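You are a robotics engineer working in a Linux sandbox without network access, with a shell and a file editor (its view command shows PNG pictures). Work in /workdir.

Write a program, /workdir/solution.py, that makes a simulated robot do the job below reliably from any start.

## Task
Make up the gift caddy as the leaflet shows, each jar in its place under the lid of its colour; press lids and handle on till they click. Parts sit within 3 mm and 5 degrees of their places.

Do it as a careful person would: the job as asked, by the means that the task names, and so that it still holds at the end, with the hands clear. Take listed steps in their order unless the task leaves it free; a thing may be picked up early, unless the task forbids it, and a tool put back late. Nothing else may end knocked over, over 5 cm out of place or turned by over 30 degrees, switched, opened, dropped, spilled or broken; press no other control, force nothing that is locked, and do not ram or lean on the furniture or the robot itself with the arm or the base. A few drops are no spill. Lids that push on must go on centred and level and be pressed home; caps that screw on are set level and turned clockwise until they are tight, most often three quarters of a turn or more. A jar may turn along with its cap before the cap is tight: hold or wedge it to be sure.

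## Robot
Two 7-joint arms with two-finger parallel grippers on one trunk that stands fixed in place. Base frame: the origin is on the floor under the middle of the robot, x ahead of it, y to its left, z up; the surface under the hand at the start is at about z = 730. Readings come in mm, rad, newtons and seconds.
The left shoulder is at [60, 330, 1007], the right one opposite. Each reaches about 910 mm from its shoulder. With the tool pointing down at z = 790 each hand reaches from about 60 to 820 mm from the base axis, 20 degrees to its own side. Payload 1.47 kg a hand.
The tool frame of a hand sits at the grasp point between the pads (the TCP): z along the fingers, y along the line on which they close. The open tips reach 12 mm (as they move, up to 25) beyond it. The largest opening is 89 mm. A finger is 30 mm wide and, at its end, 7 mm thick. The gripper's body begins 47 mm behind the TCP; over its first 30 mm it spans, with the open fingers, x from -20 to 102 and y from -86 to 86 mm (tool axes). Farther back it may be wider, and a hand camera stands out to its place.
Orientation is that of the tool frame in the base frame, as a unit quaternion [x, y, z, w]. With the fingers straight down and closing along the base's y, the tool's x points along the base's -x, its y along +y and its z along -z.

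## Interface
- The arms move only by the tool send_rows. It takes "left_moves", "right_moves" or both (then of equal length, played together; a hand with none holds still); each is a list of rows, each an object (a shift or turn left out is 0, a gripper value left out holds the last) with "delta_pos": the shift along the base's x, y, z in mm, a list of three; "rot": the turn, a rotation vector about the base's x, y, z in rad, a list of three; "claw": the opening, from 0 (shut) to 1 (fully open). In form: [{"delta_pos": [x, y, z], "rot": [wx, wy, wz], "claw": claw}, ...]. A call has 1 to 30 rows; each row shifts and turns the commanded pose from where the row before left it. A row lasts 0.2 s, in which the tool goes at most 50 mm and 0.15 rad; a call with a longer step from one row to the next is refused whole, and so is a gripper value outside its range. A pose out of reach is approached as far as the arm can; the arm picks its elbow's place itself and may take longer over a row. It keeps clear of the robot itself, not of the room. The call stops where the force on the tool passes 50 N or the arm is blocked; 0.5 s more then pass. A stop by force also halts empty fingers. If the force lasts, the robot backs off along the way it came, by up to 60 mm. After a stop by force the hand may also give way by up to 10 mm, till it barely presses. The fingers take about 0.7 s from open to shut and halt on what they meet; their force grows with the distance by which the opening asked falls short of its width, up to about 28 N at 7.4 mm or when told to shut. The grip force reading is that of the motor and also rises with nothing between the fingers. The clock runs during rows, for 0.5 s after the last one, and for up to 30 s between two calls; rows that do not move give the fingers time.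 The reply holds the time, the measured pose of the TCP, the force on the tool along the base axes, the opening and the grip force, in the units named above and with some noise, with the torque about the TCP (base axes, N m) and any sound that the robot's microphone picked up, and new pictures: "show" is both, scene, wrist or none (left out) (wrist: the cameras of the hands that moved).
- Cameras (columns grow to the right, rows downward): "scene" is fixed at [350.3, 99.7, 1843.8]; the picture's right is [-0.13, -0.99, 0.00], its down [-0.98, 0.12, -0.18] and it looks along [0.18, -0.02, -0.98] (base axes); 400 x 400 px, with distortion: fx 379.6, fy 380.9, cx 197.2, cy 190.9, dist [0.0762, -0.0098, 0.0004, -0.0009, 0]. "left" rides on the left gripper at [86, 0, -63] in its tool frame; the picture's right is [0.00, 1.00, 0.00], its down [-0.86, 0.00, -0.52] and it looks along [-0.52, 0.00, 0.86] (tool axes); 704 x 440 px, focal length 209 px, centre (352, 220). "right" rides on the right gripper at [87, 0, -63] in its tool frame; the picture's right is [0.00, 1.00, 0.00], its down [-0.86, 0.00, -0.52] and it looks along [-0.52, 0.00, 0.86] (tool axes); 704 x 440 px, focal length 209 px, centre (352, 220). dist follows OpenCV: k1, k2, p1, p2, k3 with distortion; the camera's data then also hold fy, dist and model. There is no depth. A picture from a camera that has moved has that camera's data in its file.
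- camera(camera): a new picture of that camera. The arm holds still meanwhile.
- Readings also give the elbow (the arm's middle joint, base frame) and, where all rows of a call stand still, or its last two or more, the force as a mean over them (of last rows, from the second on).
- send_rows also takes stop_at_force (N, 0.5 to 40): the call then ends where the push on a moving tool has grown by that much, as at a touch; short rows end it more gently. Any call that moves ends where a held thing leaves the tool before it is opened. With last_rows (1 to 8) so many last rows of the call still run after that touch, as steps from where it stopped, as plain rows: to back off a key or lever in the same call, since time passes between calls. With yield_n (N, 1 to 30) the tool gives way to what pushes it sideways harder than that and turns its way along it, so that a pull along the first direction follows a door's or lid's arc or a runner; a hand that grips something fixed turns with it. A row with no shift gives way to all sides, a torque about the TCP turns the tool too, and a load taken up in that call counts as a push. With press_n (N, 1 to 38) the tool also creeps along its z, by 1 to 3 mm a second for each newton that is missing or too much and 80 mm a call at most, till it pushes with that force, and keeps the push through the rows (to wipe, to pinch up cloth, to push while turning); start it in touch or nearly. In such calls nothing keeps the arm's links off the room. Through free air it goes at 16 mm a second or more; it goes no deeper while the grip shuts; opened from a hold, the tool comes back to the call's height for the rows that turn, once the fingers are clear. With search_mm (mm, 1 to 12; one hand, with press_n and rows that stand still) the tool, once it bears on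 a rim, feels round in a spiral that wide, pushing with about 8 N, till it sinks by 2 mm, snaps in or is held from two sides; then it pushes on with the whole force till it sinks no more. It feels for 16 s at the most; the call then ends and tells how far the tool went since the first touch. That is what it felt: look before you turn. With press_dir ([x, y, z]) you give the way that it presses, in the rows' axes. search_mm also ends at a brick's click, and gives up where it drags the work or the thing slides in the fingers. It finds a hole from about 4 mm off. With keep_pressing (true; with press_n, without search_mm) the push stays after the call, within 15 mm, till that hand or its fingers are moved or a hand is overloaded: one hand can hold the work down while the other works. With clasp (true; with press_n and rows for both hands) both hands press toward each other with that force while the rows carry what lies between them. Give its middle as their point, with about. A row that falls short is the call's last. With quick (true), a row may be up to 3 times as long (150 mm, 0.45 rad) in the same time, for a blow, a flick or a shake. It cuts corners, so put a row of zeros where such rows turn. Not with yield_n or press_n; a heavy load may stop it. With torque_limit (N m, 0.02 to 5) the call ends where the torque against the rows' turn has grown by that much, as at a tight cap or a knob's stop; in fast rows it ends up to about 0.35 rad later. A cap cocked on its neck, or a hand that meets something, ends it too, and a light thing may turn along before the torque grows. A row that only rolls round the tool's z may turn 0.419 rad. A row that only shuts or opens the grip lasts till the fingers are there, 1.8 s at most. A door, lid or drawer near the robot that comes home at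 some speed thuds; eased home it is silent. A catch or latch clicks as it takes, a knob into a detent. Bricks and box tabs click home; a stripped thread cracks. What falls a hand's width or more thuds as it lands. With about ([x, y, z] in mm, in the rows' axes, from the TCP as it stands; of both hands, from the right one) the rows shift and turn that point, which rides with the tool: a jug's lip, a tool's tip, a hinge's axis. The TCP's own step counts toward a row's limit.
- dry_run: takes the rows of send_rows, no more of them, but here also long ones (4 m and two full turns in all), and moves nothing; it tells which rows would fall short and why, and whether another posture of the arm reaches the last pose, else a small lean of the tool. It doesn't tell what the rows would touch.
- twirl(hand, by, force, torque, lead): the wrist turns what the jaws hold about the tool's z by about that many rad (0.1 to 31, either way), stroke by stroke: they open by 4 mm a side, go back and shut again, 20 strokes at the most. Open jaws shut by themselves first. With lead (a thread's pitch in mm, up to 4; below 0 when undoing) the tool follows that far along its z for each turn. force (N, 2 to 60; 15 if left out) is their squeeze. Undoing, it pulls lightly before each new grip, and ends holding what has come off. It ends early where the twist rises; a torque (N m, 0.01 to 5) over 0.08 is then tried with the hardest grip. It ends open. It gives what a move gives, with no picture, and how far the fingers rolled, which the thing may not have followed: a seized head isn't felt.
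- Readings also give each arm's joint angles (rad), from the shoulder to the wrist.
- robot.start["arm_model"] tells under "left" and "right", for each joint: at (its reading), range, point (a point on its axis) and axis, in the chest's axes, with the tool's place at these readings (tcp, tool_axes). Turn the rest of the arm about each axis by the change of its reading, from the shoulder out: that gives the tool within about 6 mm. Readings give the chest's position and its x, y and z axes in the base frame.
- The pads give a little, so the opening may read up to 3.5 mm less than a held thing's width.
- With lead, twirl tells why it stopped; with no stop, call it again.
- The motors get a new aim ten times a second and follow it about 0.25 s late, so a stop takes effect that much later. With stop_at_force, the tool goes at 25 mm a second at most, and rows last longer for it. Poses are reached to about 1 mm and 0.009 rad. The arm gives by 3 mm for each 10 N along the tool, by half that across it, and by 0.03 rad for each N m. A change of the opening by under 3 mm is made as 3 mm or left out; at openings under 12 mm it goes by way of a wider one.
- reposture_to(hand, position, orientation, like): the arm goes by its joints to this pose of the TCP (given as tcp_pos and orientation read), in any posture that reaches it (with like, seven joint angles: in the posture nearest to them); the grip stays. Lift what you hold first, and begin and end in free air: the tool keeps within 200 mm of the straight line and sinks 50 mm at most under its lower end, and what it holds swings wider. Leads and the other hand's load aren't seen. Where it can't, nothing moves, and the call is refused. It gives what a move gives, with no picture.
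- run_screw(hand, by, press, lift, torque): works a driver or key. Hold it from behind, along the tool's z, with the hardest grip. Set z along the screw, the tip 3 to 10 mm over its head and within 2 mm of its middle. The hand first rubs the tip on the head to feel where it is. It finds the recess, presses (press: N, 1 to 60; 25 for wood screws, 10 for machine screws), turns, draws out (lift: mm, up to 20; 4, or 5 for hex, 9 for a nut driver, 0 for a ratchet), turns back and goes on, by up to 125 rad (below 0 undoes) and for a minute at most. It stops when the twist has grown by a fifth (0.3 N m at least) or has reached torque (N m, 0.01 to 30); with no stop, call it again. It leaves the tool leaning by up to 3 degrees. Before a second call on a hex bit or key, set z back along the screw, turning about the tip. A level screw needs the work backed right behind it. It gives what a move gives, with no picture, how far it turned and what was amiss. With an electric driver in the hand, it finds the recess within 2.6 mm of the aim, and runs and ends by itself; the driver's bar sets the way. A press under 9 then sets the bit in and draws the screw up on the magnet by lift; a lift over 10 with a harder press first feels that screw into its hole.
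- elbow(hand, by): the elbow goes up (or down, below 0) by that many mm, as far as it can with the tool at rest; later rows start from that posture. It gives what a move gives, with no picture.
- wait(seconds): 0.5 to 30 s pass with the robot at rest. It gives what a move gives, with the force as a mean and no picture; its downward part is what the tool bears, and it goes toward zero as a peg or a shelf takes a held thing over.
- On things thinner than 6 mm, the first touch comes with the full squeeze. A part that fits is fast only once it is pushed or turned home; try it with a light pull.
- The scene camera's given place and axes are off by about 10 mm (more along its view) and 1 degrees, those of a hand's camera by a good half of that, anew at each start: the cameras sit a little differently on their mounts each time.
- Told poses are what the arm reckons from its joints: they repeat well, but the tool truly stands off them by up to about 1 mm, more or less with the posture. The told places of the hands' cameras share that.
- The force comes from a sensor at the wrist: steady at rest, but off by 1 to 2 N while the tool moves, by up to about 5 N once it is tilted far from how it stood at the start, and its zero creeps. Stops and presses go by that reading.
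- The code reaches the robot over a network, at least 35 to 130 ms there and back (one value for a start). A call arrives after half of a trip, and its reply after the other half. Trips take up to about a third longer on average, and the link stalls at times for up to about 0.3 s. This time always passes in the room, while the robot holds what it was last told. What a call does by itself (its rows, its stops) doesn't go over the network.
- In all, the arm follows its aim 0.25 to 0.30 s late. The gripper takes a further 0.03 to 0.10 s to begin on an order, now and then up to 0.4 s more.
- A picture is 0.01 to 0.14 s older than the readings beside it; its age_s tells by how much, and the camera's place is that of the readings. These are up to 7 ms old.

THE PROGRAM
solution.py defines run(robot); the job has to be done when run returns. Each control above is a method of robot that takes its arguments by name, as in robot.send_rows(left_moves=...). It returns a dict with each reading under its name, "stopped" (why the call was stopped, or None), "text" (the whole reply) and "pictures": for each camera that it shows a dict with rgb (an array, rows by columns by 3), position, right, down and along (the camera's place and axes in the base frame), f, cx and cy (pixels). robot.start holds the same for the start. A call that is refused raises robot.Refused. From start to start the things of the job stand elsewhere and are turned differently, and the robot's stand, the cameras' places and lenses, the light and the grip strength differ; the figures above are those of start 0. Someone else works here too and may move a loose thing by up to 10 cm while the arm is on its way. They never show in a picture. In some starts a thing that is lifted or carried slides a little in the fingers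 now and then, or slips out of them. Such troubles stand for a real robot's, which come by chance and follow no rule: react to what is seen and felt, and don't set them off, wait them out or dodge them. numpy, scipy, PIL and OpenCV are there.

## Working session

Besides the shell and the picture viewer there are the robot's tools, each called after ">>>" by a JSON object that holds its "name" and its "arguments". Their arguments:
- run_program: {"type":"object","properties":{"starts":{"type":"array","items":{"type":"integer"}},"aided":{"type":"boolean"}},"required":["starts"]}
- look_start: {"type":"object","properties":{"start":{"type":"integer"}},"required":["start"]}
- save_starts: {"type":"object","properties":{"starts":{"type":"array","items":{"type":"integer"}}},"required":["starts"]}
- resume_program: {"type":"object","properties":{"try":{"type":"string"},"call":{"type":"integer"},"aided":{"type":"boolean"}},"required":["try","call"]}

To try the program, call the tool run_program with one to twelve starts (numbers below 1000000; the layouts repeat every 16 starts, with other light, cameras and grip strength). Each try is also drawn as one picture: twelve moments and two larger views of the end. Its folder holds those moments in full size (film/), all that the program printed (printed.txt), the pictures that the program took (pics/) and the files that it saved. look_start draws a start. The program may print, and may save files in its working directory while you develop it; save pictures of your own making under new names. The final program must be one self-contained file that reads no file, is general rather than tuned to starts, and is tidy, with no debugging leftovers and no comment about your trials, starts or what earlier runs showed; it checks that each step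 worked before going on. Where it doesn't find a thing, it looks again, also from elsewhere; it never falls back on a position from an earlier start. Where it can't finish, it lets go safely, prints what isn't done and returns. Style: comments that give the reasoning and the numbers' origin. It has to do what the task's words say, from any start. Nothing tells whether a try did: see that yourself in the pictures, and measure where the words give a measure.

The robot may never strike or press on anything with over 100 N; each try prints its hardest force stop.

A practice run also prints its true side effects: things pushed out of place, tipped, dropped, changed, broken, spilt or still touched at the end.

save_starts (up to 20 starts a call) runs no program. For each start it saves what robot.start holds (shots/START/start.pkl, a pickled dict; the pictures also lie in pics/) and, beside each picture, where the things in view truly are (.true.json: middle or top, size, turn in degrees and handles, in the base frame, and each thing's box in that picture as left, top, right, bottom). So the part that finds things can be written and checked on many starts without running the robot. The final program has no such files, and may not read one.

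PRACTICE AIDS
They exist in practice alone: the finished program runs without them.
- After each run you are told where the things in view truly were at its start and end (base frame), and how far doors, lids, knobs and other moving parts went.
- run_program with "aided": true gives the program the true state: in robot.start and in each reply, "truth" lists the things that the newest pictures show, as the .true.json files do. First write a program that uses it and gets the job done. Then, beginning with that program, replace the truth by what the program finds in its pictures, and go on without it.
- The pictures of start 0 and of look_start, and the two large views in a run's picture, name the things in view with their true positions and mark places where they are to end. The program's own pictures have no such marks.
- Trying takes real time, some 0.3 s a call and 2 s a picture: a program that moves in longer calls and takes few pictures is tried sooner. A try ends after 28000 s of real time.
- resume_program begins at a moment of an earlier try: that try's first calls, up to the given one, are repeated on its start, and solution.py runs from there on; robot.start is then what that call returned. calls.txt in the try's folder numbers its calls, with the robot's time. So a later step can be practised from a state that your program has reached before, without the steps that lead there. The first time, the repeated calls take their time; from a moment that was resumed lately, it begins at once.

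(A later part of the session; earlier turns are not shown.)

```bash
cd /workdir && cat src/90_job.py
```

```text
# ---------------------------------------------------------------- the job

class Job(Table):

    # ------------------------------------------------------------ getting about

    def way_to(self, arm, goal):
        return route(arm, arm.joints, arm.pose, goal, arm.skin(), self.obstacles(arm), by_joints=not arm.load)

    def travel(self, arm, goal, way=None):
        way = way or self.way_to(arm, goal)
        if not way and not arm.load and goal is not arm.rest:
            self.retire(arm)
            way = self.way_to(arm, goal)
        if not way:
            raise Trouble(f"the {arm.side} hand has no clear way")
        up, across, down = way
        if arm.load:
            arrived = arm.move(*up, across[0], *down)
            self.check_hold(arm)
        else:
            if up[1][2, 3] > arm.pose[2, 3] + 2:
                arm.move(*up)
            arm.swing(*across)
            arrived = not arm.stopped and (across[0][2, 3] < goal[2, 3] + 2 or arm.move(*down))
        if not arrived:
            raise Trouble(f"the {arm.side} hand was stopped: {arm.stopped}")

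    def retire(self, arm):
        if np.linalg.norm((arm.pose - arm.rest)[:3, 3]) > 10:
            self.travel(arm, arm.rest)

    def visit(self, arm, poses):
        """Takes the empty hand to the first of the poses that it can get to, and looks."""
        obstacles = self.obstacles(arm)
        for T in poses:
            if arm.reaches(T) and clearance(carry(T, hand_skin(89)), obstacles) > 25:
                way = self.way_to(arm, T)
                if way:
                    self.travel(arm, T, way)
                    arm.grip(WIDE_OPEN)
                    return [self.look(arm)]
        return []

    def watch(self, arm, thing):
        """Has the free hand look at what the other one holds, from beside its fingers."""
        T, blind = thing.pose, self.other(arm).hand() + self.solids(thing)
        points = carry(T, thing.kind.shape.edges[::6, :3])
        target = points.mean(axis=0) - 25 * UP

        def merit(tool):
            eye = carry(tool, CAMERA_AT)
            seen = ~np.any([solid.hides(eye, points) for solid in blind], axis=0)
            return seen.mean() * (0.3 + abs(unit(target - eye) @ thing.parent.pose[:3, 1])) / np.linalg.norm(target - eye) * (eye[2] - TABLE) ** 0.5

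        bearings = arm.bearing(target) + np.arange(-60, 61, 15)
        poses = [outlook(target, *how) for how in itertools.product(bearings, (35, 45, 55), (230, 290))]
        return self.visit(arm, sorted(poses, key=merit, reverse=True))

    def find_again(self, thing):
        """Searches for a thing around its last place, from several sides."""
        dbg("find again", thing.name)
        last = thing.pose[:3, 3]
        free = [arm for arm in self.arms if not arm.load]
        arm = min(free, key=lambda arm: np.linalg.norm(last - arm.linkage.shoulder))
        if len(free) == 2:
            self.retire(self.other(arm))
        kind, views = thing.kind, []
        for aside in (0, -50, 50):
            views += self.visit(arm, [outlook(last, arm.bearing(last) + aside * share, slope, distance)
                                      for share in (1, 0.5) for slope in (15, 28, 40) for distance in (290, 350)])
            if len(views) < 2:
                continue
            plan = Plan(views, last[:2] - 150 - kind.half, last[:2] + 150 + kind.half)
            yaws = (0,) if kind.is_round else yaw_of(thing.pose) + np.arange(-45, 46, 3)
            for T, support in search(plan, kind.shape, last[2], kind.levels, yaws, 6):
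                right = not thing.colour or hue_error(tint_at(carry(T, kind.painted), views, kind.shape.at(T)), thing.colour) < 20
                dbg("  candidate", T[:3, 3], round(support, 2), right)
                if support > SURE and right:
                    return thing.put(T)
        raise Trouble(f"can't find the {thing.name}")

    # ------------------------------------------------------------ taking and leaving

    def check_hold(self, arm):
        thing = arm.load
        if arm.opening < 0.5 * thing.kind.width:
            thing.put(thing.pose)
            arm.load = None
            raise Trouble(f"the {thing.name} slipped out of the fingers")

    def choose(self, thing, start, goal):
        """The arm, the grasp and the turn of the thing with which it is most easily taken at the
        start and put at the goal; None if there are none."""
        kind, options = thing.kind, []
        for arm in self.arms:
            obstacles = self.obstacles(arm, thing, other_rests=True)
            for grasp in kind.grasps:
                puts = easiest(arm, [goal @ turn for turn in kind.turns], grasp, kind.gaps[1], obstacles)[:3]
                poses = [start @ turn @ lean for turn in kind.turns for lean in kind.leans]
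                takes = puts and easiest(arm, poses, grasp, kind.gaps[0], obstacles)[:3]
                options += [(a + b + np.linalg.norm(turn_between(A, B)) / 2, arm, obstacles, grasp, A, B)
                            for a, A in takes for b, B in puts]
        for cost, arm, obstacles, grasp, A, B in sorted(options, key=lambda option: option[0])[:12]:
            above = raised(A @ grasp, RISE)
            way = route(arm, arm.rest_joints, arm.rest, above, hand_skin(kind.gaps[0]), obstacles, by_joints=True)
            loaded = np.vstack([hand_skin(kind.width), carry(inverse(grasp), kind.shape.skin)])
            if way and route(arm, way[1][1], above, raised(B @ grasp, RISE), loaded, obstacles, by_joints=False):
                dbg(f"{thing.name}: {arm.side} cost {cost:.1f} tilt {np.degrees(np.arccos(min(1, -(A @ grasp)[2, 2]))):.0f} x {grasp[0, 3]:.0f}",
                    f"yaw {yaw_of(A @ grasp):.0f} -> {yaw_of(B @ grasp):.0f}")
                return arm, grasp, inverse(start) @ A
        return None

    def free_spots(self, thing):
        """Bare places in the front of the table with room for the fingers, nearest to a thing first."""
        spots = np.array(list(itertools.product(range(400, 701, 30), range(-270, 391, 30), [TABLE + 8])))
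        room = np.min([solid.distance(spots) for solid in self.solids(thing) + self.ground[:1]], axis=0)
        # Half way to the caddy both arms are likely to reach it.
        aim = (thing.pose + 2 * self.caddy.pose)[:3, 3] / 3 * (0.75, 1, 1)
        return [standing(x, y, TABLE) for x, y, _ in sorted(spots[room > 62], key=lambda spot: np.linalg.norm(spot - aim))]

    def fetch(self, thing):
        """Takes a thing so that it can go to its place. Where no grasp serves at both ends, a jar
        or lid is first set down on a bare spot."""
        choice = self.choose(thing, thing.pose, self.seat_of(thing))
        if not choice and thing.kind.is_round:
            for spot in self.free_spots(thing)[:30:3]:
                first = self.choose(thing, spot, self.seat_of(thing)) and self.choose(thing, thing.pose, spot)
                if first:
                    self.take(thing, *first)
                    self.set_down(first[0], spot)
                    choice = self.choose(thing, thing.pose, self.seat_of(thing))
                    break
        if not choice:
            raise Trouble(f"no hand can take the {thing.name} to its place")
        self.take(thing, *choice)

    def set_down(self, arm, spot):
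        thing = arm.load
        spot = spot @ self.hover(arm, spot, 30)
        if self.lower(arm, spot) > 10:
            raise Trouble(f"something is in the way of the {thing.name}")
        self.let_go(arm, None)
        thing.put(standing(*thing.pose[:2, 3], TABLE, yaw_of(thing.pose)))

    def take(self, thing, arm, grasp, turn):
        kind = thing.kind
        self.retire(self.other(arm))
        arm.grip(kind.gaps[0])
        self.travel(arm, raised(thing.pose @ turn @ grasp, RISE))
        spans = dict(x=8, y=8) if kind.is_round else dict(x=8, y=5, yaw=2)
        if not self.refit(thing, [self.look(arm)], spans):
            self.find_again(thing)
            raise Trouble(f"the {thing.name} has been moved")
        T, above = thing.pose @ turn, arm.pose
        if arm.move(raised(T @ grasp, RISE - 5), T @ grasp, step=5, guard=4):
            arm.grip(0)
        if arm.stopped or abs(arm.opening - kind.width) > min(3.5, kind.width / 2):
            dbg("  no grip", arm.opening, arm.stopped, (T @ grasp - arm.pose)[:3, 3])
            arm.grip(kind.gaps[0])
            arm.move(above)
            raise Trouble(f"the fingers missed the {thing.name}")
        # The pads centre it between them and square it up; along them it stays where it stood.
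        slip = (inverse(arm.pose) @ T @ grasp)[:3, 3] * (1, 0, 1)
        thing.parent, thing.local, thing.doubted, arm.load = arm, pose(slip) @ inverse(grasp), False, thing
        dbg("  gripped", arm.opening, slip, arm.force - arm.idle_force)
        if not kind.is_round and not arm.move(raised(arm.pose, 15), step=5, guard=20):
            dbg("  stuck", arm.force - arm.idle_force)
            self.check_hold(arm)
            self.let_go(arm, None)
            raise Trouble(f"the {thing.name} sticks in its stand")

    def let_go(self, arm, parent):
        thing = arm.load
        thing.put(thing.pose, parent)
        arm.load = None
        arm.grip(thing.kind.gaps[1])
        arm.move(raised(arm.pose, RISE), step=15)

    def hover(self, arm, goal, height, back=0):
        """Brings the load above its goal, its underside at that height over the table and, if
        wished, a little back so that it hides less. Gives the turn of the goal that it chose."""
        thing = arm.load
        grasp, kind = inverse(thing.local), thing.kind
        puts = easiest(arm, [goal @ turn for turn in kind.turns], grasp, kind.gaps[1], self.obstacles(arm), spare=0)
        puts.sort(key=lambda put: put[0] + np.linalg.norm(turn_between(thing.pose, put[1])) / 2)
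        for _, T in puts[:6]:
            above = drawn_in(arm, shifted(T, (TABLE + height - T[2, 3]) * UP - back * T[:3, 0]) @ grasp)
            way = self.way_to(arm, above)
            if way:
                self.travel(arm, above, way)
                return inverse(goal) @ T
        raise Trouble(f"the {thing.name} can't be brought to its place")

    def sight(self, arm):
        """Looks where the caddy is now and how the load sits in the fingers. Gives the views."""
        thing, views = arm.load, [self.look(arm)]
        pads = arm.pose @ pose((0, 0, tip_length(thing.kind.width) - 8))
        slides = dict(x=10, z=10, pitch=8)
        # The hand's own camera tells depth to only 3 mm, which is worse than the grasp is known.
        # For a jar or lid it serves to notice a slide; then the other hand comes to measure it.
        T, support = self.fitted(thing, views, slides, pads)
        ray = unit(pads[:3, 3] - views[0].eye)
        shift = carry(T @ inverse(thing.pose), pads[:3, 3]) - pads[:3, 3]
        dbg("  in hand", round(support, 2), round(shift @ ray, 1), round(np.linalg.norm(np.cross(shift, ray)), 1),
            round(np.degrees(np.linalg.norm(turn_between(T, thing.pose))), 1), truth=(thing, thing.pose))
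        steady = (support > SURE and abs(shift @ ray) < 3.5 and np.linalg.norm(np.cross(shift, ray)) < 1.5
                  and np.linalg.norm(turn_between(T, thing.pose)) < 0.05)
        if thing.doubted or not (steady and thing.kind.is_round):
            views += self.watch(self.other(arm), thing)
            self.refit(thing, views, slides, pads)
        if thing is self.handle:
            self.refit(thing, views, dict(x=1, y=1, z=1, roll=0.5, pitch=0.5, yaw=0.5))
        if not self.refit(self.caddy, views, dict(x=8, y=8, yaw=3)):
            self.find_again(self.caddy)
            raise Trouble("the caddy has been moved")
        thing.doubted = True        # until it is gripped anew: a second try follows a mishap
        return views

    def lower(self, arm, goal, guard=4):
        """Moves the load to a pose, gently, and tells how far above it the load has stopped."""
        thing = arm.load
        arm.move(raised(goal, -1.5) @ inverse(thing.local), step=3, guard=guard)
        self.check_hold(arm)
        dbg("  lowered", (thing.pose - goal)[:3, 3], arm.force - arm.idle_force, bool(arm.stopped))
        return (thing.pose - goal)[2, 3]

    def line_up(self, arm, goal, *heights):
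        thing = arm.load
        arm.move(*[raised(goal, height) @ inverse(thing.local) for height in heights], step=5, guard=4)
        self.check_hold(arm)

    # ------------------------------------------------------------ the steps

    def seat_of(self, thing):
        T = self.caddy.pose @ thing.seat
        return pose(T[:3, 3]) if thing.kind.is_round else T

    def face_caddy(self):
        """Turns the empty caddy if its pocket faces away, where no hand could slot the card in."""
        caddy = self.caddy
        if abs(yaw_of(caddy.pose)) < 45:
            return
        shifts = sorted(itertools.product((0, -15), range(-90, 91, 15)), key=np.linalg.norm)
        for shift, yaw in itertools.product(shifts, (-16, -8, 0)):
            goal = standing(*(caddy.pose[:2, 3] + shift), TABLE, yaw)
            clear = clearance(carry(raised(goal, 12), CADDY.skin), self.solids(caddy) + self.ground[:1]) > 10
            choice = clear and self.choose(caddy, caddy.pose, goal)
            if choice:
                dbg("caddy goal", shift, yaw)
                self.take(caddy, *choice)
                return self.set_down(choice[0], goal)
        raise Trouble("no hand can turn the caddy")

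    def put_jar(self, arm, jar):
        turn = self.hover(arm, self.seat_of(jar), FLOOR + JAR_HEIGHT + 12)
        self.sight(arm)
        seat = self.seat_of(jar) @ turn
        self.line_up(arm, seat, (jar.pose - seat)[2, 3] - 3, 8)
        if arm.stopped or self.lower(arm, seat) > 4:
            raise Trouble(f"the {jar.name} doesn't go into its cell")
        self.let_go(arm, self.caddy)
        jar.put(pose((*jar.pose[:2, 3], TABLE + FLOOR)), self.caddy)

    def put_lid(self, arm, lid):
        jar = self.jars[self.lids.index(lid)]
        turn = self.hover(arm, self.seat_of(lid), FLOOR + LID_HOME + LID_HEIGHT + 12, back=60)
        self.refit(jar, self.sight(arm), dict(x=8, y=8))
        home = pose(jar.pose[:3, 3] + LID_HOME * UP) @ turn
        self.line_up(arm, home, (lid.pose - home)[2, 3] - 2, 16)
        # A lid that has slid over the neck stops 2 mm short of home, one on the neck's rim 10 mm.
        if arm.stopped or self.lower(arm, home) > 6.5:
            raise Trouble(f"the {lid.name} caught on the jar's rim")
        if not arm.press(22, 7):
            raise Trouble(f"the {lid.name} didn't click")
        # The jar now hangs on its lid and can be set exactly into the middle of its cell.
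        lid.put(pose((*lid.pose[:2, 3], home[2, 3]), lid.pose[:3, :3]), arm)
        seat = pose(self.seat_of(lid)[:3, 3], lid.pose[:3, :3])
        if np.linalg.norm((seat - lid.pose)[:2, 3]) > 1:
            arm.move(raised(arm.pose, 4), raised(seat, 4) @ inverse(lid.local), step=3)
            self.lower(arm, seat)
        self.let_go(arm, self.caddy)
        jar.put(pose((*lid.pose[:2, 3], TABLE + FLOOR)), self.caddy)
        lid.put(raised(jar.pose, LID_HOME), self.caddy)

    def put_flat(self, arm, part):
        """Slots in a divider or the card. Each is only 2 or 3 mm shorter than its slot, so one
        corner goes in first, a little inside; that end is then laid against the slot's end, drawn
        back by the play, and the other end let down. The card also slides down the caddy's wall."""
        is_card = part is self.card
        mouth, play = (POCKET_TOP - POCKET_FLOOR - CARD_FALL, 1.5) if is_card else (RIM - FLOOR, 1.0)
        turn = self.hover(arm, self.seat_of(part), 92 if is_card else RIM + 12)
        self.sight(arm)
        seat, end = self.seat_of(part) @ turn, -np.sign(part.local[0, 0])
        slope = np.degrees(5.5 / part.kind.half)    # 11 mm between the two corners

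        def at(along, height, tipped=1, across=2 * is_card):
            tip = swung(Y, end * slope * tipped, end * part.kind.half * X)
            return seat @ pose((end * along, across, height)) @ tip @ inverse(part.local)

        clear = (part.pose - seat)[2, 3] - 3
        entered = arm.move(at(-2.5, clear, 1, -5 * is_card), at(-2.5, mouth + 6, 1, -5 * is_card), step=5, guard=4)
        entered = entered and arm.move(at(-2.5, mouth + 5), at(-2.5, mouth - 7), step=2, guard=6)
        dbg("  entered", entered, (inverse(seat) @ part.pose)[:3, 3], arm.force - arm.idle_force)
        if entered:
            arm.move(at(play + 1.5, mouth - 7), step=2, guard=6)
            dbg("  flush", (inverse(seat) @ part.pose)[:3, 3], arm.force - arm.idle_force, bool(arm.stopped))
            seat = shifted(seat, seat[:3, 0] * end * 1.5)
            arm.move(at(0, mouth - 7), at(0, mouth - 7, 0), step=2, guard=6)
            dbg("  level", (inverse(seat) @ part.pose)[:3, 3], arm.force - arm.idle_force, bool(arm.stopped))
        if not entered or self.lower(arm, seat, guard=8) > 3:
            raise Trouble(f"the {part.name} doesn't go into its slot")
        self.let_go(arm, self.caddy)
        part.local = raised(part.seat @ turn, -CARD_FALL * is_card)
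        views = [self.look(hand) for hand in self.arms]
        self.refit(self.caddy, views, dict(x=5, y=5, yaw=2))
        self.refit(part, views, dict(x=4, z=6, pitch=3))

    def put_handle(self, arm, handle):
        turn = self.hover(arm, self.seat_of(handle), SOCKET_TOP + 18)
        self.sight(arm)
        seat = self.seat_of(handle) @ turn
        self.line_up(arm, seat, (handle.pose - seat)[2, 3] - 3, SOCKET_TOP - HANDLE_HOME + 6)
        self.lower(arm, seat)
        self.look(self.other(arm))
        dbg("handle press", arm.press(30, 45), (handle.pose - seat)[:3, 3])
        self.let_go(arm, self.caddy)
        self.look(self.other(arm))

    def install(self, part):
        put = (self.put_jar if part.kind is JARS else self.put_lid if part.kind is LIDS
               else self.put_handle if part is self.handle else self.put_flat)
        for attempt in range(5):
            try:
                if part.parent not in self.arms:
                    self.fetch(part)
                return put(part.parent, part)
            except Trouble as trouble:
                dbg("TROUBLE", trouble)
                last = trouble
                if part.parent in self.arms:
                    part.parent.move(raised(part.parent.pose, 25), step=10)
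        raise last

    def run(self):
        self.survey()
        self.face_caddy()
        for part in self.parts:
            self.install(part)
        for arm in self.arms:
            self.retire(arm)


def run(robot):
    try:
        Job(robot).run()
    except Trouble as trouble:
        print("Not done:", trouble)
```

```bash
cd /workdir && cat src/10_geometry.py src/20_kinematics.py src/30_solids.py src/35_kit.py src/40_hand.py
```

```text
import dataclasses
import functools
import itertools

import cv2
import numpy as np
from scipy import fft
from scipy.optimize import least_squares, linear_sum_assignment
from scipy.spatial.transform import Rotation

X, Y, UP = np.eye(3)


# ---------------------------------------------------------------- poses (4 x 4, mm and degrees)

def pose(place=(0, 0, 0), axes=np.eye(3)):
    T = np.eye(4)
    T[:3, :3], T[:3, 3] = axes, place
    return T


def spin(axis, degrees):
    return Rotation.from_rotvec(np.radians(degrees) * np.asarray(axis, float)).as_matrix()


def standing(x, y, z, yaw=0.0):
    return pose((x, y, z), spin(UP, yaw))


def shifted(T, by):
    return pose(T[:3, 3] + by, T[:3, :3])


def raised(T, by):
    return shifted(T, by * UP)


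def swung(axis, degrees, pivot):
    """A turn about an axis through the pivot."""
    R = spin(axis, degrees)
    return pose(pivot - R @ pivot, R)


def inverse(T):
    return pose(-T[:3, 3] @ T[:3, :3], T[:3, :3].T)


def carry(T, points):
    """Points moved by T; columns beyond the third ride along unchanged."""
    points = np.array(points, float)
    points[..., :3] = points[..., :3] @ T[:3, :3].T + T[:3, 3]
    return points


def turn_between(A, B):
    """The rotation vector (base axes, rad) that takes A's axes to B's."""
    return Rotation.from_matrix(B[:3, :3] @ A[:3, :3].T).as_rotvec()


def between(A, B, share):
    turn = Rotation.from_rotvec(share * turn_between(A, B)).as_matrix()
    return pose(A[:3, 3] + share * (B[:3, 3] - A[:3, 3]), turn @ A[:3, :3])


def steps_between(A, B, length):
    """How many steps lead from A to B if each goes at most that many mm, or 3 mrad for each mm."""
    return int(max(np.linalg.norm(B[:3, 3] - A[:3, 3]), np.linalg.norm(turn_between(A, B)) / 0.003) / length) + 1


def yaw_of(T):
    return np.degrees(np.arctan2(T[1, 0], T[0, 0]))


def wrapped(degrees):
    return (degrees + 180) % 360 - 180


def unit(v):
    return v / (np.linalg.norm(v, axis=-1, keepdims=True) + 1e-12)


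def tool_axes(yaw, tilt, roll=0):
    """Fingers down with the camera toward yaw; tilt leans the tips that way, roll sideways."""
    return spin(UP, yaw) @ spin(Y, -tilt) @ spin(X, 180 + roll)


# ---------------------------------------------------------------- arm kinematics

class Linkage:
    """The joints of one arm, from the model that the robot tells at the start."""

    def __init__(self, start, side):
        model = start["arm_model"][side]
        chest = pose(start["chest position"], np.array(start["chest axes"]).T)
        self.zero, self.limits = np.array(model["at"]), np.array(model["range"])
        self.points = carry(chest, model["point"])
        self.axes = unit(np.array(model["axis"]) @ chest[:3, :3].T)
        self.tool = chest @ pose(model["tcp"], np.array(model["tool_axes"]).T)
        self.shoulder = self.points[0]
        # The wrist joint sits behind the TCP and to one side of the tool's axis.
        wrist = carry(inverse(self.tool), self.points[5])
        self.wrist_back, self.wrist_aside = -wrist[2], np.hypot(wrist[0], wrist[1])
        # How far to the left the elbow may go; until the room is known, no farther than the shoulders.
        self.leftmost = abs(self.shoulder[1]) - 5

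    def forward(self, q):
        """The tool's pose, and a point and the direction of each joint's axis."""
        turns = Rotation.from_rotvec(self.axes * (q - self.zero)[:, None]).as_matrix()
        R, t = np.eye(3), np.zeros(3)
        points, axes = np.empty((7, 3)), np.empty((7, 3))
        for i, turn in enumerate(turns):
            points[i], axes[i] = R @ self.points[i] + t, R @ self.axes[i]
            R = R @ turn
            t = points[i] - R @ self.points[i]
        return pose(t, R) @ self.tool, points, axes

    def stretch(self, T):
        """The least distance from shoulder to wrist joint with which the tool takes this pose."""
        out = T[:3, 3] - self.wrist_back * T[:3, 2] - self.shoulder
        along = out @ T[:3, 2]
        return np.hypot(along, np.linalg.norm(out - along * T[:3, 2]) - self.wrist_aside)

    def follow(self, q, goal, elbow_normal=None):
        """Joints for goal by least joint motion from q, as the robot follows rows; None if there
        are none. With elbow_normal the elbow is also brought into the plane across that."""
        for _ in range(40):
            T, points, axes = self.forward(q)
            # Lengths in metres, so that they weigh about as much as the angles.
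            J = np.vstack([np.cross(axes, T[:3, 3] - points).T / 1000, axes.T])
            miss = np.r_[(goal[:3, 3] - T[:3, 3]) / 1000, turn_between(T, goal)]
            arrived = np.linalg.norm(miss) < 5e-4
            if elbow_normal is not None:
                swing = np.cross(axes, points[3] - points) @ elbow_normal * (np.arange(7) < 3)
                J = np.vstack([J, swing / 1000])
                miss = np.r_[miss, (self.shoulder - points[3]) @ elbow_normal / 1000]
            if arrived and np.linalg.norm(miss) < 2e-3:
                inside = (q > self.limits[:, 0] + 0.05) & (q < self.limits[:, 1] - 0.05)
                return q if inside.all() else None
            step = J.T @ np.linalg.solve(J @ J.T + 1e-5 * np.eye(len(J)), miss)
            q = q + step * min(1, 0.4 / np.abs(step).max())
        return None

    def postures(self, goal):
        """Joints for goal with the elbow up, and then with it leaning more and more to the right,
        away from the wall along the table's left side."""
        out = goal[:3, 3] - self.wrist_back * goal[:3, 2] - self.shoulder
        bearing = np.degrees(np.arctan2(out[1], out[0]))
        roll = wrapped(np.degrees(np.arctan2(goal[0, 1], -goal[1, 1])) - bearing)
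        sense = np.sign(self.axes[0, 2])
        guess = np.array([sense * np.radians(bearing), 0.4, 0, 1.8, 0, 1.0, -sense * np.radians(roll)])
        for lean in (0, 8, 16, 26, 38):
            q = self.follow(guess, goal, spin(unit(out), lean) @ unit(np.cross(UP, out)))
            # If it leans, it leans well over: from a nearly upright upper arm it would swing wildly.
            if q is not None and self.forward(q)[1][3, 1] < self.leftmost and (lean == 0 or abs(q[1]) > 0.55):
                if abs(q[2]) > np.pi / 2:
                    # Half a turn of joints 1 and 3 with joint 2 mirrored is the same posture, off the limits.
                    q[:3] = q[0] - np.pi * np.sign(q[0]), -q[1], q[2] - np.pi * np.sign(q[2])
                yield q

    def leaned(self, q, degrees):
        """The tool's pose and the joints after the whole arm has rolled to the right about its shoulder."""
        T, points, _ = self.forward(q)
        roll = swung(X, degrees, self.shoulder)
        normal = unit(np.cross(points[3] - self.shoulder, points[5] - self.shoulder))
        return roll @ T, self.follow(q, roll @ T, roll[:3, :3] @ normal)


# ---------------------------------------------------------------- solids and shapes

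class Solid:
    """A box, or a cylinder along its own z, given by its pose and half sizes."""

    def __init__(self, T, half, is_round=False):
        self.T, self.half, self.is_round = T, np.array(half, float), is_round
        self.reach = np.linalg.norm(half)

    def placed(self, T):
        return Solid(T @ self.T, self.half, self.is_round)

    def distance(self, points):
        """How far each point lies outside (below 0: inside)."""
        p = np.abs((points - self.T[:3, 3]) @ self.T[:3, :3])
        if self.is_round:
            over = np.c_[np.hypot(p[:, 0], p[:, 1]), p[:, 2]] - self.half[1:]
        else:
            over = p - self.half
        return np.linalg.norm(np.maximum(over, 0), axis=1) + np.minimum(over.max(axis=1), 0)

    def hides(self, eye, points, grow=0.0):
        """Whether the solid, grown by some mm, cuts the line from the eye to each point."""
        half = self.half + grow
        start = (eye - self.T[:3, 3]) @ self.T[:3, :3]
        way = (points - eye) @ self.T[:3, :3] + 1e-9
        a, b = (-half - start) / way, (half - start) / way
        enter, leave = np.minimum(a, b), np.maximum(a, b)
        if self.is_round:
            speed = (way[:, :2] ** 2).sum(axis=1)
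            nearest = -(way[:, :2] @ start[:2]) / speed
            inside = nearest ** 2 - (start[:2] @ start[:2] - half[0] ** 2) / speed
            chord = np.where(inside > 0, np.sqrt(np.abs(inside)), -1.0)
            enter[:, 0], leave[:, 0] = nearest - chord, nearest + chord
        return np.maximum(enter.max(axis=1), 0) < np.minimum(leave.min(axis=1), 1)

    def skin(self, spacing):
        """Points all over the surface."""
        steps = [np.linspace(-1, 1, int(2 * h / spacing) + 2) for h in self.half]
        grid = np.array(list(itertools.product(*steps)))
        grid = grid[np.abs(grid).max(axis=1) == 1]
        if self.is_round:
            grid[:, :2] = unit(grid[:, :2]) * np.abs(grid[:, :2]).max(axis=1, keepdims=True)
        return carry(self.T, grid * self.half)


def clearance(skin, solids, enough=30.0):
    """The least gap, up to `enough`, between solids and a body given as rows of point and radius."""
    points, radii = skin[:, :3], skin[:, 3]
    middle = points.mean(axis=0)
    extent = (np.linalg.norm(points - middle, axis=1) + radii).max() + enough
    near = [solid for solid in solids if np.linalg.norm(solid.T[:3, 3] - middle) < extent + solid.reach]
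    return min([(solid.distance(points) - radii).min() for solid in near] + [enough])


def box(x, y, z):
    """A box by its (low, high) along each axis."""
    bounds = np.array([x, y, z], float)
    return Solid(pose(bounds.mean(axis=1)), np.abs(bounds[:, 1] - bounds[:, 0]) / 2)


def cylinder(radius, low, high):
    return tube(radius, (0, 0, low), (0, 0, high))


def tube(radius, a, b):
    """A cylinder from point a to point b."""
    way = np.subtract(b, a, dtype=float)
    axes = Rotation.align_vectors([way], [UP])[0].as_matrix()
    return Solid(pose(a + way / 2, axes), (radius, radius, np.linalg.norm(way) / 2), True)


def ring(count):
    """Cosines and sines of angles spread evenly round a circle."""
    angles = np.linspace(0, 2 * np.pi, count, endpoint=False)
    return np.c_[np.cos(angles), np.sin(angles)]


# An edge is a table with a row every few mm: a point, the direction of the edge there, and a
# radius. With a radius the row stands for the outline of a rod round that line, which lies
# elsewhere for each viewpoint; the radius's sign tells the side.

def line(*corners, spacing=3.0):
    rows = []
    for a, b in zip(np.array(corners[:-1], float), np.array(corners[1:], float)):
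        count = max(1, int(np.linalg.norm(b - a) / spacing))
        rows += [np.r_[a + (b - a) * (i + 0.5) / count, unit(b - a), 0] for i in range(count)]
    return np.array(rows)


def rectangle(x, y, z, spacing=3.0):
    return line(*[(x[i], y[j], z) for i, j in ((0, 0), (1, 0), (1, 1), (0, 1), (0, 0))], spacing=spacing)


def circle(radius, z, x=0.0, y=0.0, spacing=3.0):
    count = int(2 * np.pi * radius / spacing)
    return np.array([(x + radius * c, y + radius * s, z, -s, c, 0, 0) for c, s in ring(count)])


def rod(radius, *corners):
    axis = line(*corners)[:, :6]
    return np.vstack([np.c_[axis, np.full(len(axis), side * radius)] for side in (1, -1)])


class Shape:
    """What a kind of thing fills (solids), which edges it shows, and what of it can't be seen
    through (all of it, unless told), in its own frame."""

    def __init__(self, solids, edges, opaque=None):
        self.solids, self.edges, self.opaque = solids, np.vstack(edges), opaque or solids

    def skin(self):
        """Rows of a point on its surface and a radius of 0."""
        return np.pad(np.vstack([solid.skin(12) for solid in self.solids]), ((0, 0), (0, 1)))

    def __add__(self, other):
        return Shape(self.solids + other.solids, [self.edges, other.edges])

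    def moved(self, T):
        edges = np.c_[carry(T, self.edges[:, :3]), self.edges[:, 3:6] @ T[:3, :3].T, self.edges[:, 6]]
        return Shape(self.at(T), [edges], [solid.placed(T) for solid in self.opaque])

    def at(self, T):
        return [solid.placed(T) for solid in self.solids]


# ---------------------------------------------------------------- the kit
# Each thing's frame has its origin in the middle of its underside, z up. Flat parts and the handle
# run along their x. The caddy's x points away from its card pocket. Sizes are measured on the parts.

TABLE = 730.0
STAND_FLOOR = 4.0       # dividers, card and handle wait in stands, this far above the table


def plate(length, thick, height, notches=(), from_top=True, printed=()):
    """A flat part on edge; each notch is 5 mm wide and reaches half way through its height."""
    a, b = length / 2, thick / 2
    ends = [-a] + [x + side * 2.5 for x in notches for side in (-1, 1)] + [a]
    cut, whole = (height, 0) if from_top else (0, height)
    edges = [line((x, -b, z), (x, b, z), spacing=1) for x in (-a, a) for z in (0, height)]
    for y in (-b, b):
        edges += [line((-a, y, cut), (-a, y, whole), (a, y, whole), (a, y, cut))]
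        edges += [line((x0, y, cut), (x1, y, cut)) for x0, x1 in zip(ends[::2], ends[1::2])]
        edges += [line((x, y, cut), (x, y, height / 2)) for x in ends[1:-1]]
    return Shape([box((-a, a), (-b, b), (0, height))], edges + list(printed))


def block(x, y, z):
    """A box with all its edges."""
    posts = [line((i, j, z[0]), (i, j, z[1])) for i in x for j in y]
    return Shape([box(x, y, z)], posts + [rectangle(x, y, level) for level in z])


LONG_DIVIDER = plate(210, 4, 40, (-36, 36))
SHORT_DIVIDER = plate(138, 4, 40, (0,), from_top=False)
RACK = Shape([box((-65, 65), (-55, 55), (-STAND_FLOOR, 0))]
             + [box((s * 40, s * 62), (-52, 52), (0, 14)) for s in (1, -1)], [rectangle((-65, 65), (-55, 55), -2)])
RACK_SLOTS = (LONG_DIVIDER, pose((0, 40, 0))), (SHORT_DIVIDER, pose()), (SHORT_DIVIDER, pose((0, -40, 0)))
CARD = plate(70, 3, 68)                         # printed on its -y face
CARD_STAND = block((-30, 30), (-12, 12), (-STAND_FLOOR, 14.5))

FLOOR, RIM = 6.0, 46.0                          # heights of the caddy's floor and of its walls
SOCKET_Y, SOCKET_TOP = 123.0, 40.0
POCKET = Shape([box((-84, -76), (-40, 40), (0, 20))],
               [line((-76, -40, z), (-84, -40, z), (-84, 40, z), (-76, 40, z)) for z in (0, 20)])
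CADDY = Shape(
    [box((-76, 76), (-112, 112), (0, FLOOR))]
    + [box((s * 70, s * 76), (-112, 112), (0, RIM)) for s in (1, -1)]
    + [box((-76, 76), (s * 106, s * 112), (0, RIM)) for s in (1, -1)]
    + [box((-11, 11), (s * 112, s * 134), (0, SOCKET_TOP)) for s in (1, -1)],
    [rectangle((-76, 76), (-112, 112), RIM), rectangle((-70, 70), (-106, 106), RIM),
     rectangle((-76, 76), (-112, 112), 0, spacing=6)]
    + [line((x, y, 0), (x, y, RIM)) for x in (-76, 76) for y in (-112, 112)]
    + [line((-11, s * 112, SOCKET_TOP), (-11, s * 134, SOCKET_TOP), (11, s * 134, SOCKET_TOP),
            (11, s * 112, SOCKET_TOP)) for s in (1, -1)]
    + [circle(5.8, SOCKET_TOP, y=s * SOCKET_Y) for s in (1, -1)])

JAR_RADIUS, JAR_HEIGHT = 27.2, 70.0
BAND = (31.0, 56.5)                             # the coloured label round the clear jar
JAR = Shape([cylinder(JAR_RADIUS, 0, 58), cylinder(24.3, 58, JAR_HEIGHT)],
            [circle(JAR_RADIUS, BAND[0]), circle(JAR_RADIUS, BAND[1]), circle(24.3, JAR_HEIGHT, spacing=2),
             rod(JAR_RADIUS, (0, 0, BAND[0]), (0, 0, BAND[1]))], [cylinder(JAR_RADIUS, BAND[0], BAND[1] - 0.5)])

# A lid is 58 by 14 mm; its edges are rounded, so its outline lies a little inside that.
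LID_HEIGHT = 14.0
LID = Shape([cylinder(28.2, 0, 13)], [circle(28.8, 12.8, spacing=2), circle(28.3, 0)])

BAR = 136.5                                     # height of the handle's grip


def bow(span=SOCKET_Y, height=BAR, bend=34.5, wire=4.8, grip=(43, 8.5)):
    """The handle: a bent rod with a thicker grip (half length, radius) in its middle."""
    arc = [(span - bend + bend * np.cos(a), 0, height - bend + bend * np.sin(a)) for a in np.linspace(0, np.pi / 2, 5)]
    half = np.array([(span, 0, 0), *arc, (grip[0], 0, height)])
    sides = half, half * (-1, 1, 1)
    solids = [tube(wire, a, b) for side in sides for a, b in zip(side, side[1:])]
    edges = [rod(wire, *side) for side in sides] + [circle(wire, 0, x=side[0, 0], spacing=1.5) for side in sides]
    ends = sides[0][-1], sides[1][-1]
    rims = [np.array([(*(end + grip[1] * (c * Y + s * UP)), 0, -s, c, 0) for c, s in ring(20)]) for end in ends]
    return Shape(solids + [tube(grip[1], *ends)], edges + rims + [rod(grip[1], *ends)])


HANDLE = bow()
HANDLE_STAND = Shape(
    [box((-140, 140), (-15, 15), (-STAND_FLOOR, 0))] + [tube(12, (x, 0, 0), (x, 0, 35.5)) for x in (-123, 123)],
    [rectangle((-140, 140), (-15, 15), -2)] + [circle(11.8, 35.5, x=x) for x in (-123, 123)])

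# The leaflet's board stands in its frame's x-z plane and leans back with it.
LEAFLET = Shape([box((-213, 213), (-3, 8), (0, 480))], [line((-210, 0, 300), (-210, 0, 4), (210, 0, 4), (210, 0, 300))])


# ---------------------------------------------------------------- the hand (tool frame)

WIDE_OPEN = 88.8
PAD_WIDTH = 30.0


def tip_length(opening):
    """How far the tips reach beyond the TCP: they swing on 55 mm links, from 12 mm to 25 mm."""
    return np.sqrt(55 ** 2 - (opening / 2 - 8.9) ** 2) - 29.8


def fingers(opening):
    """Each finger as boxes: its 7 mm end, its shank, and the links that flare out behind it."""
    tip, inner = tip_length(opening), opening / 2
    steps = ((0, 12, 7), (12, 42, 14), (42, 60, 30), (60, 85, 45))   # from, to behind the tip; thickness
    return [box((-15, 15), (side * inner, side * (inner + thick)), (tip - back, tip - front))
            for side in (1, -1) for front, back, thick in steps]


HAND_BODY = [
    box((-26, 32), (-55, 55), (-90, -44)),       # housing, front part
    box((-38, 40), (-48, 48), (-190, -90)),      # housing, back part and flange
    box((-58, -33), (-19, 19), (-121, -81)),     # cable box
]
HAND_CAMERA = box((40, 114), (-46, 46), (-102, -60))
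CAMERA_AT = np.array([86.0, 0, -64])


@functools.cache
def hand_skin(opening):
    """Rows of a point on the hand and the radius that it stands for: the finger ends are known
    closely, the rest only to some 4 mm."""
    parts = fingers(opening)
    fine, coarse = parts[:2] + parts[4:6], parts[2:4] + parts[6:] + HAND_BODY + [HAND_CAMERA]
    return np.vstack([np.c_[points, np.full(len(points), radius)]
                      for solids, spacing, radius in ((fine, 8, 0), (coarse, 16, 4))
                      for points in (solid.skin(spacing) for solid in solids)])


def pinch(x, level, yaw, tilt, width):
    """The tool's pose, in a thing's frame, for taking it from above at x. The fingers' lowest
    corner is at the given level, and the more they lean, the nearer that corner they touch."""
    axes, slant = tool_axes(yaw, tilt), np.sin(np.radians(tilt))
    aside = np.clip(18 * slant, -7, 7)
    return pose((x, 0, level + PAD_WIDTH / 2 * abs(slant) - aside * slant) - axes @ (-aside, 0, tip_length(width)), axes)

# The outline of the open fingers' ends as the hand's own camera sees it. Their edges are rounded,
# so it lies a little inside the boxes above.
FINGER_OUTLINE = Shape([], [edge for s in (1, -1) for edge in (
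    line((-11, s * 45.8, 12.2), (11, s * 45.8, 12.2), spacing=1),
    line((-15, s * 44.85, 7), (-15, s * 44.85, -20), spacing=1),
    line((15, s * 47.5, 10.2), (15, s * 50, 10.2), spacing=0.3),
    line((15, s * 52.1, 8), (15, s * 52.1, 2), spacing=0.5))])
```

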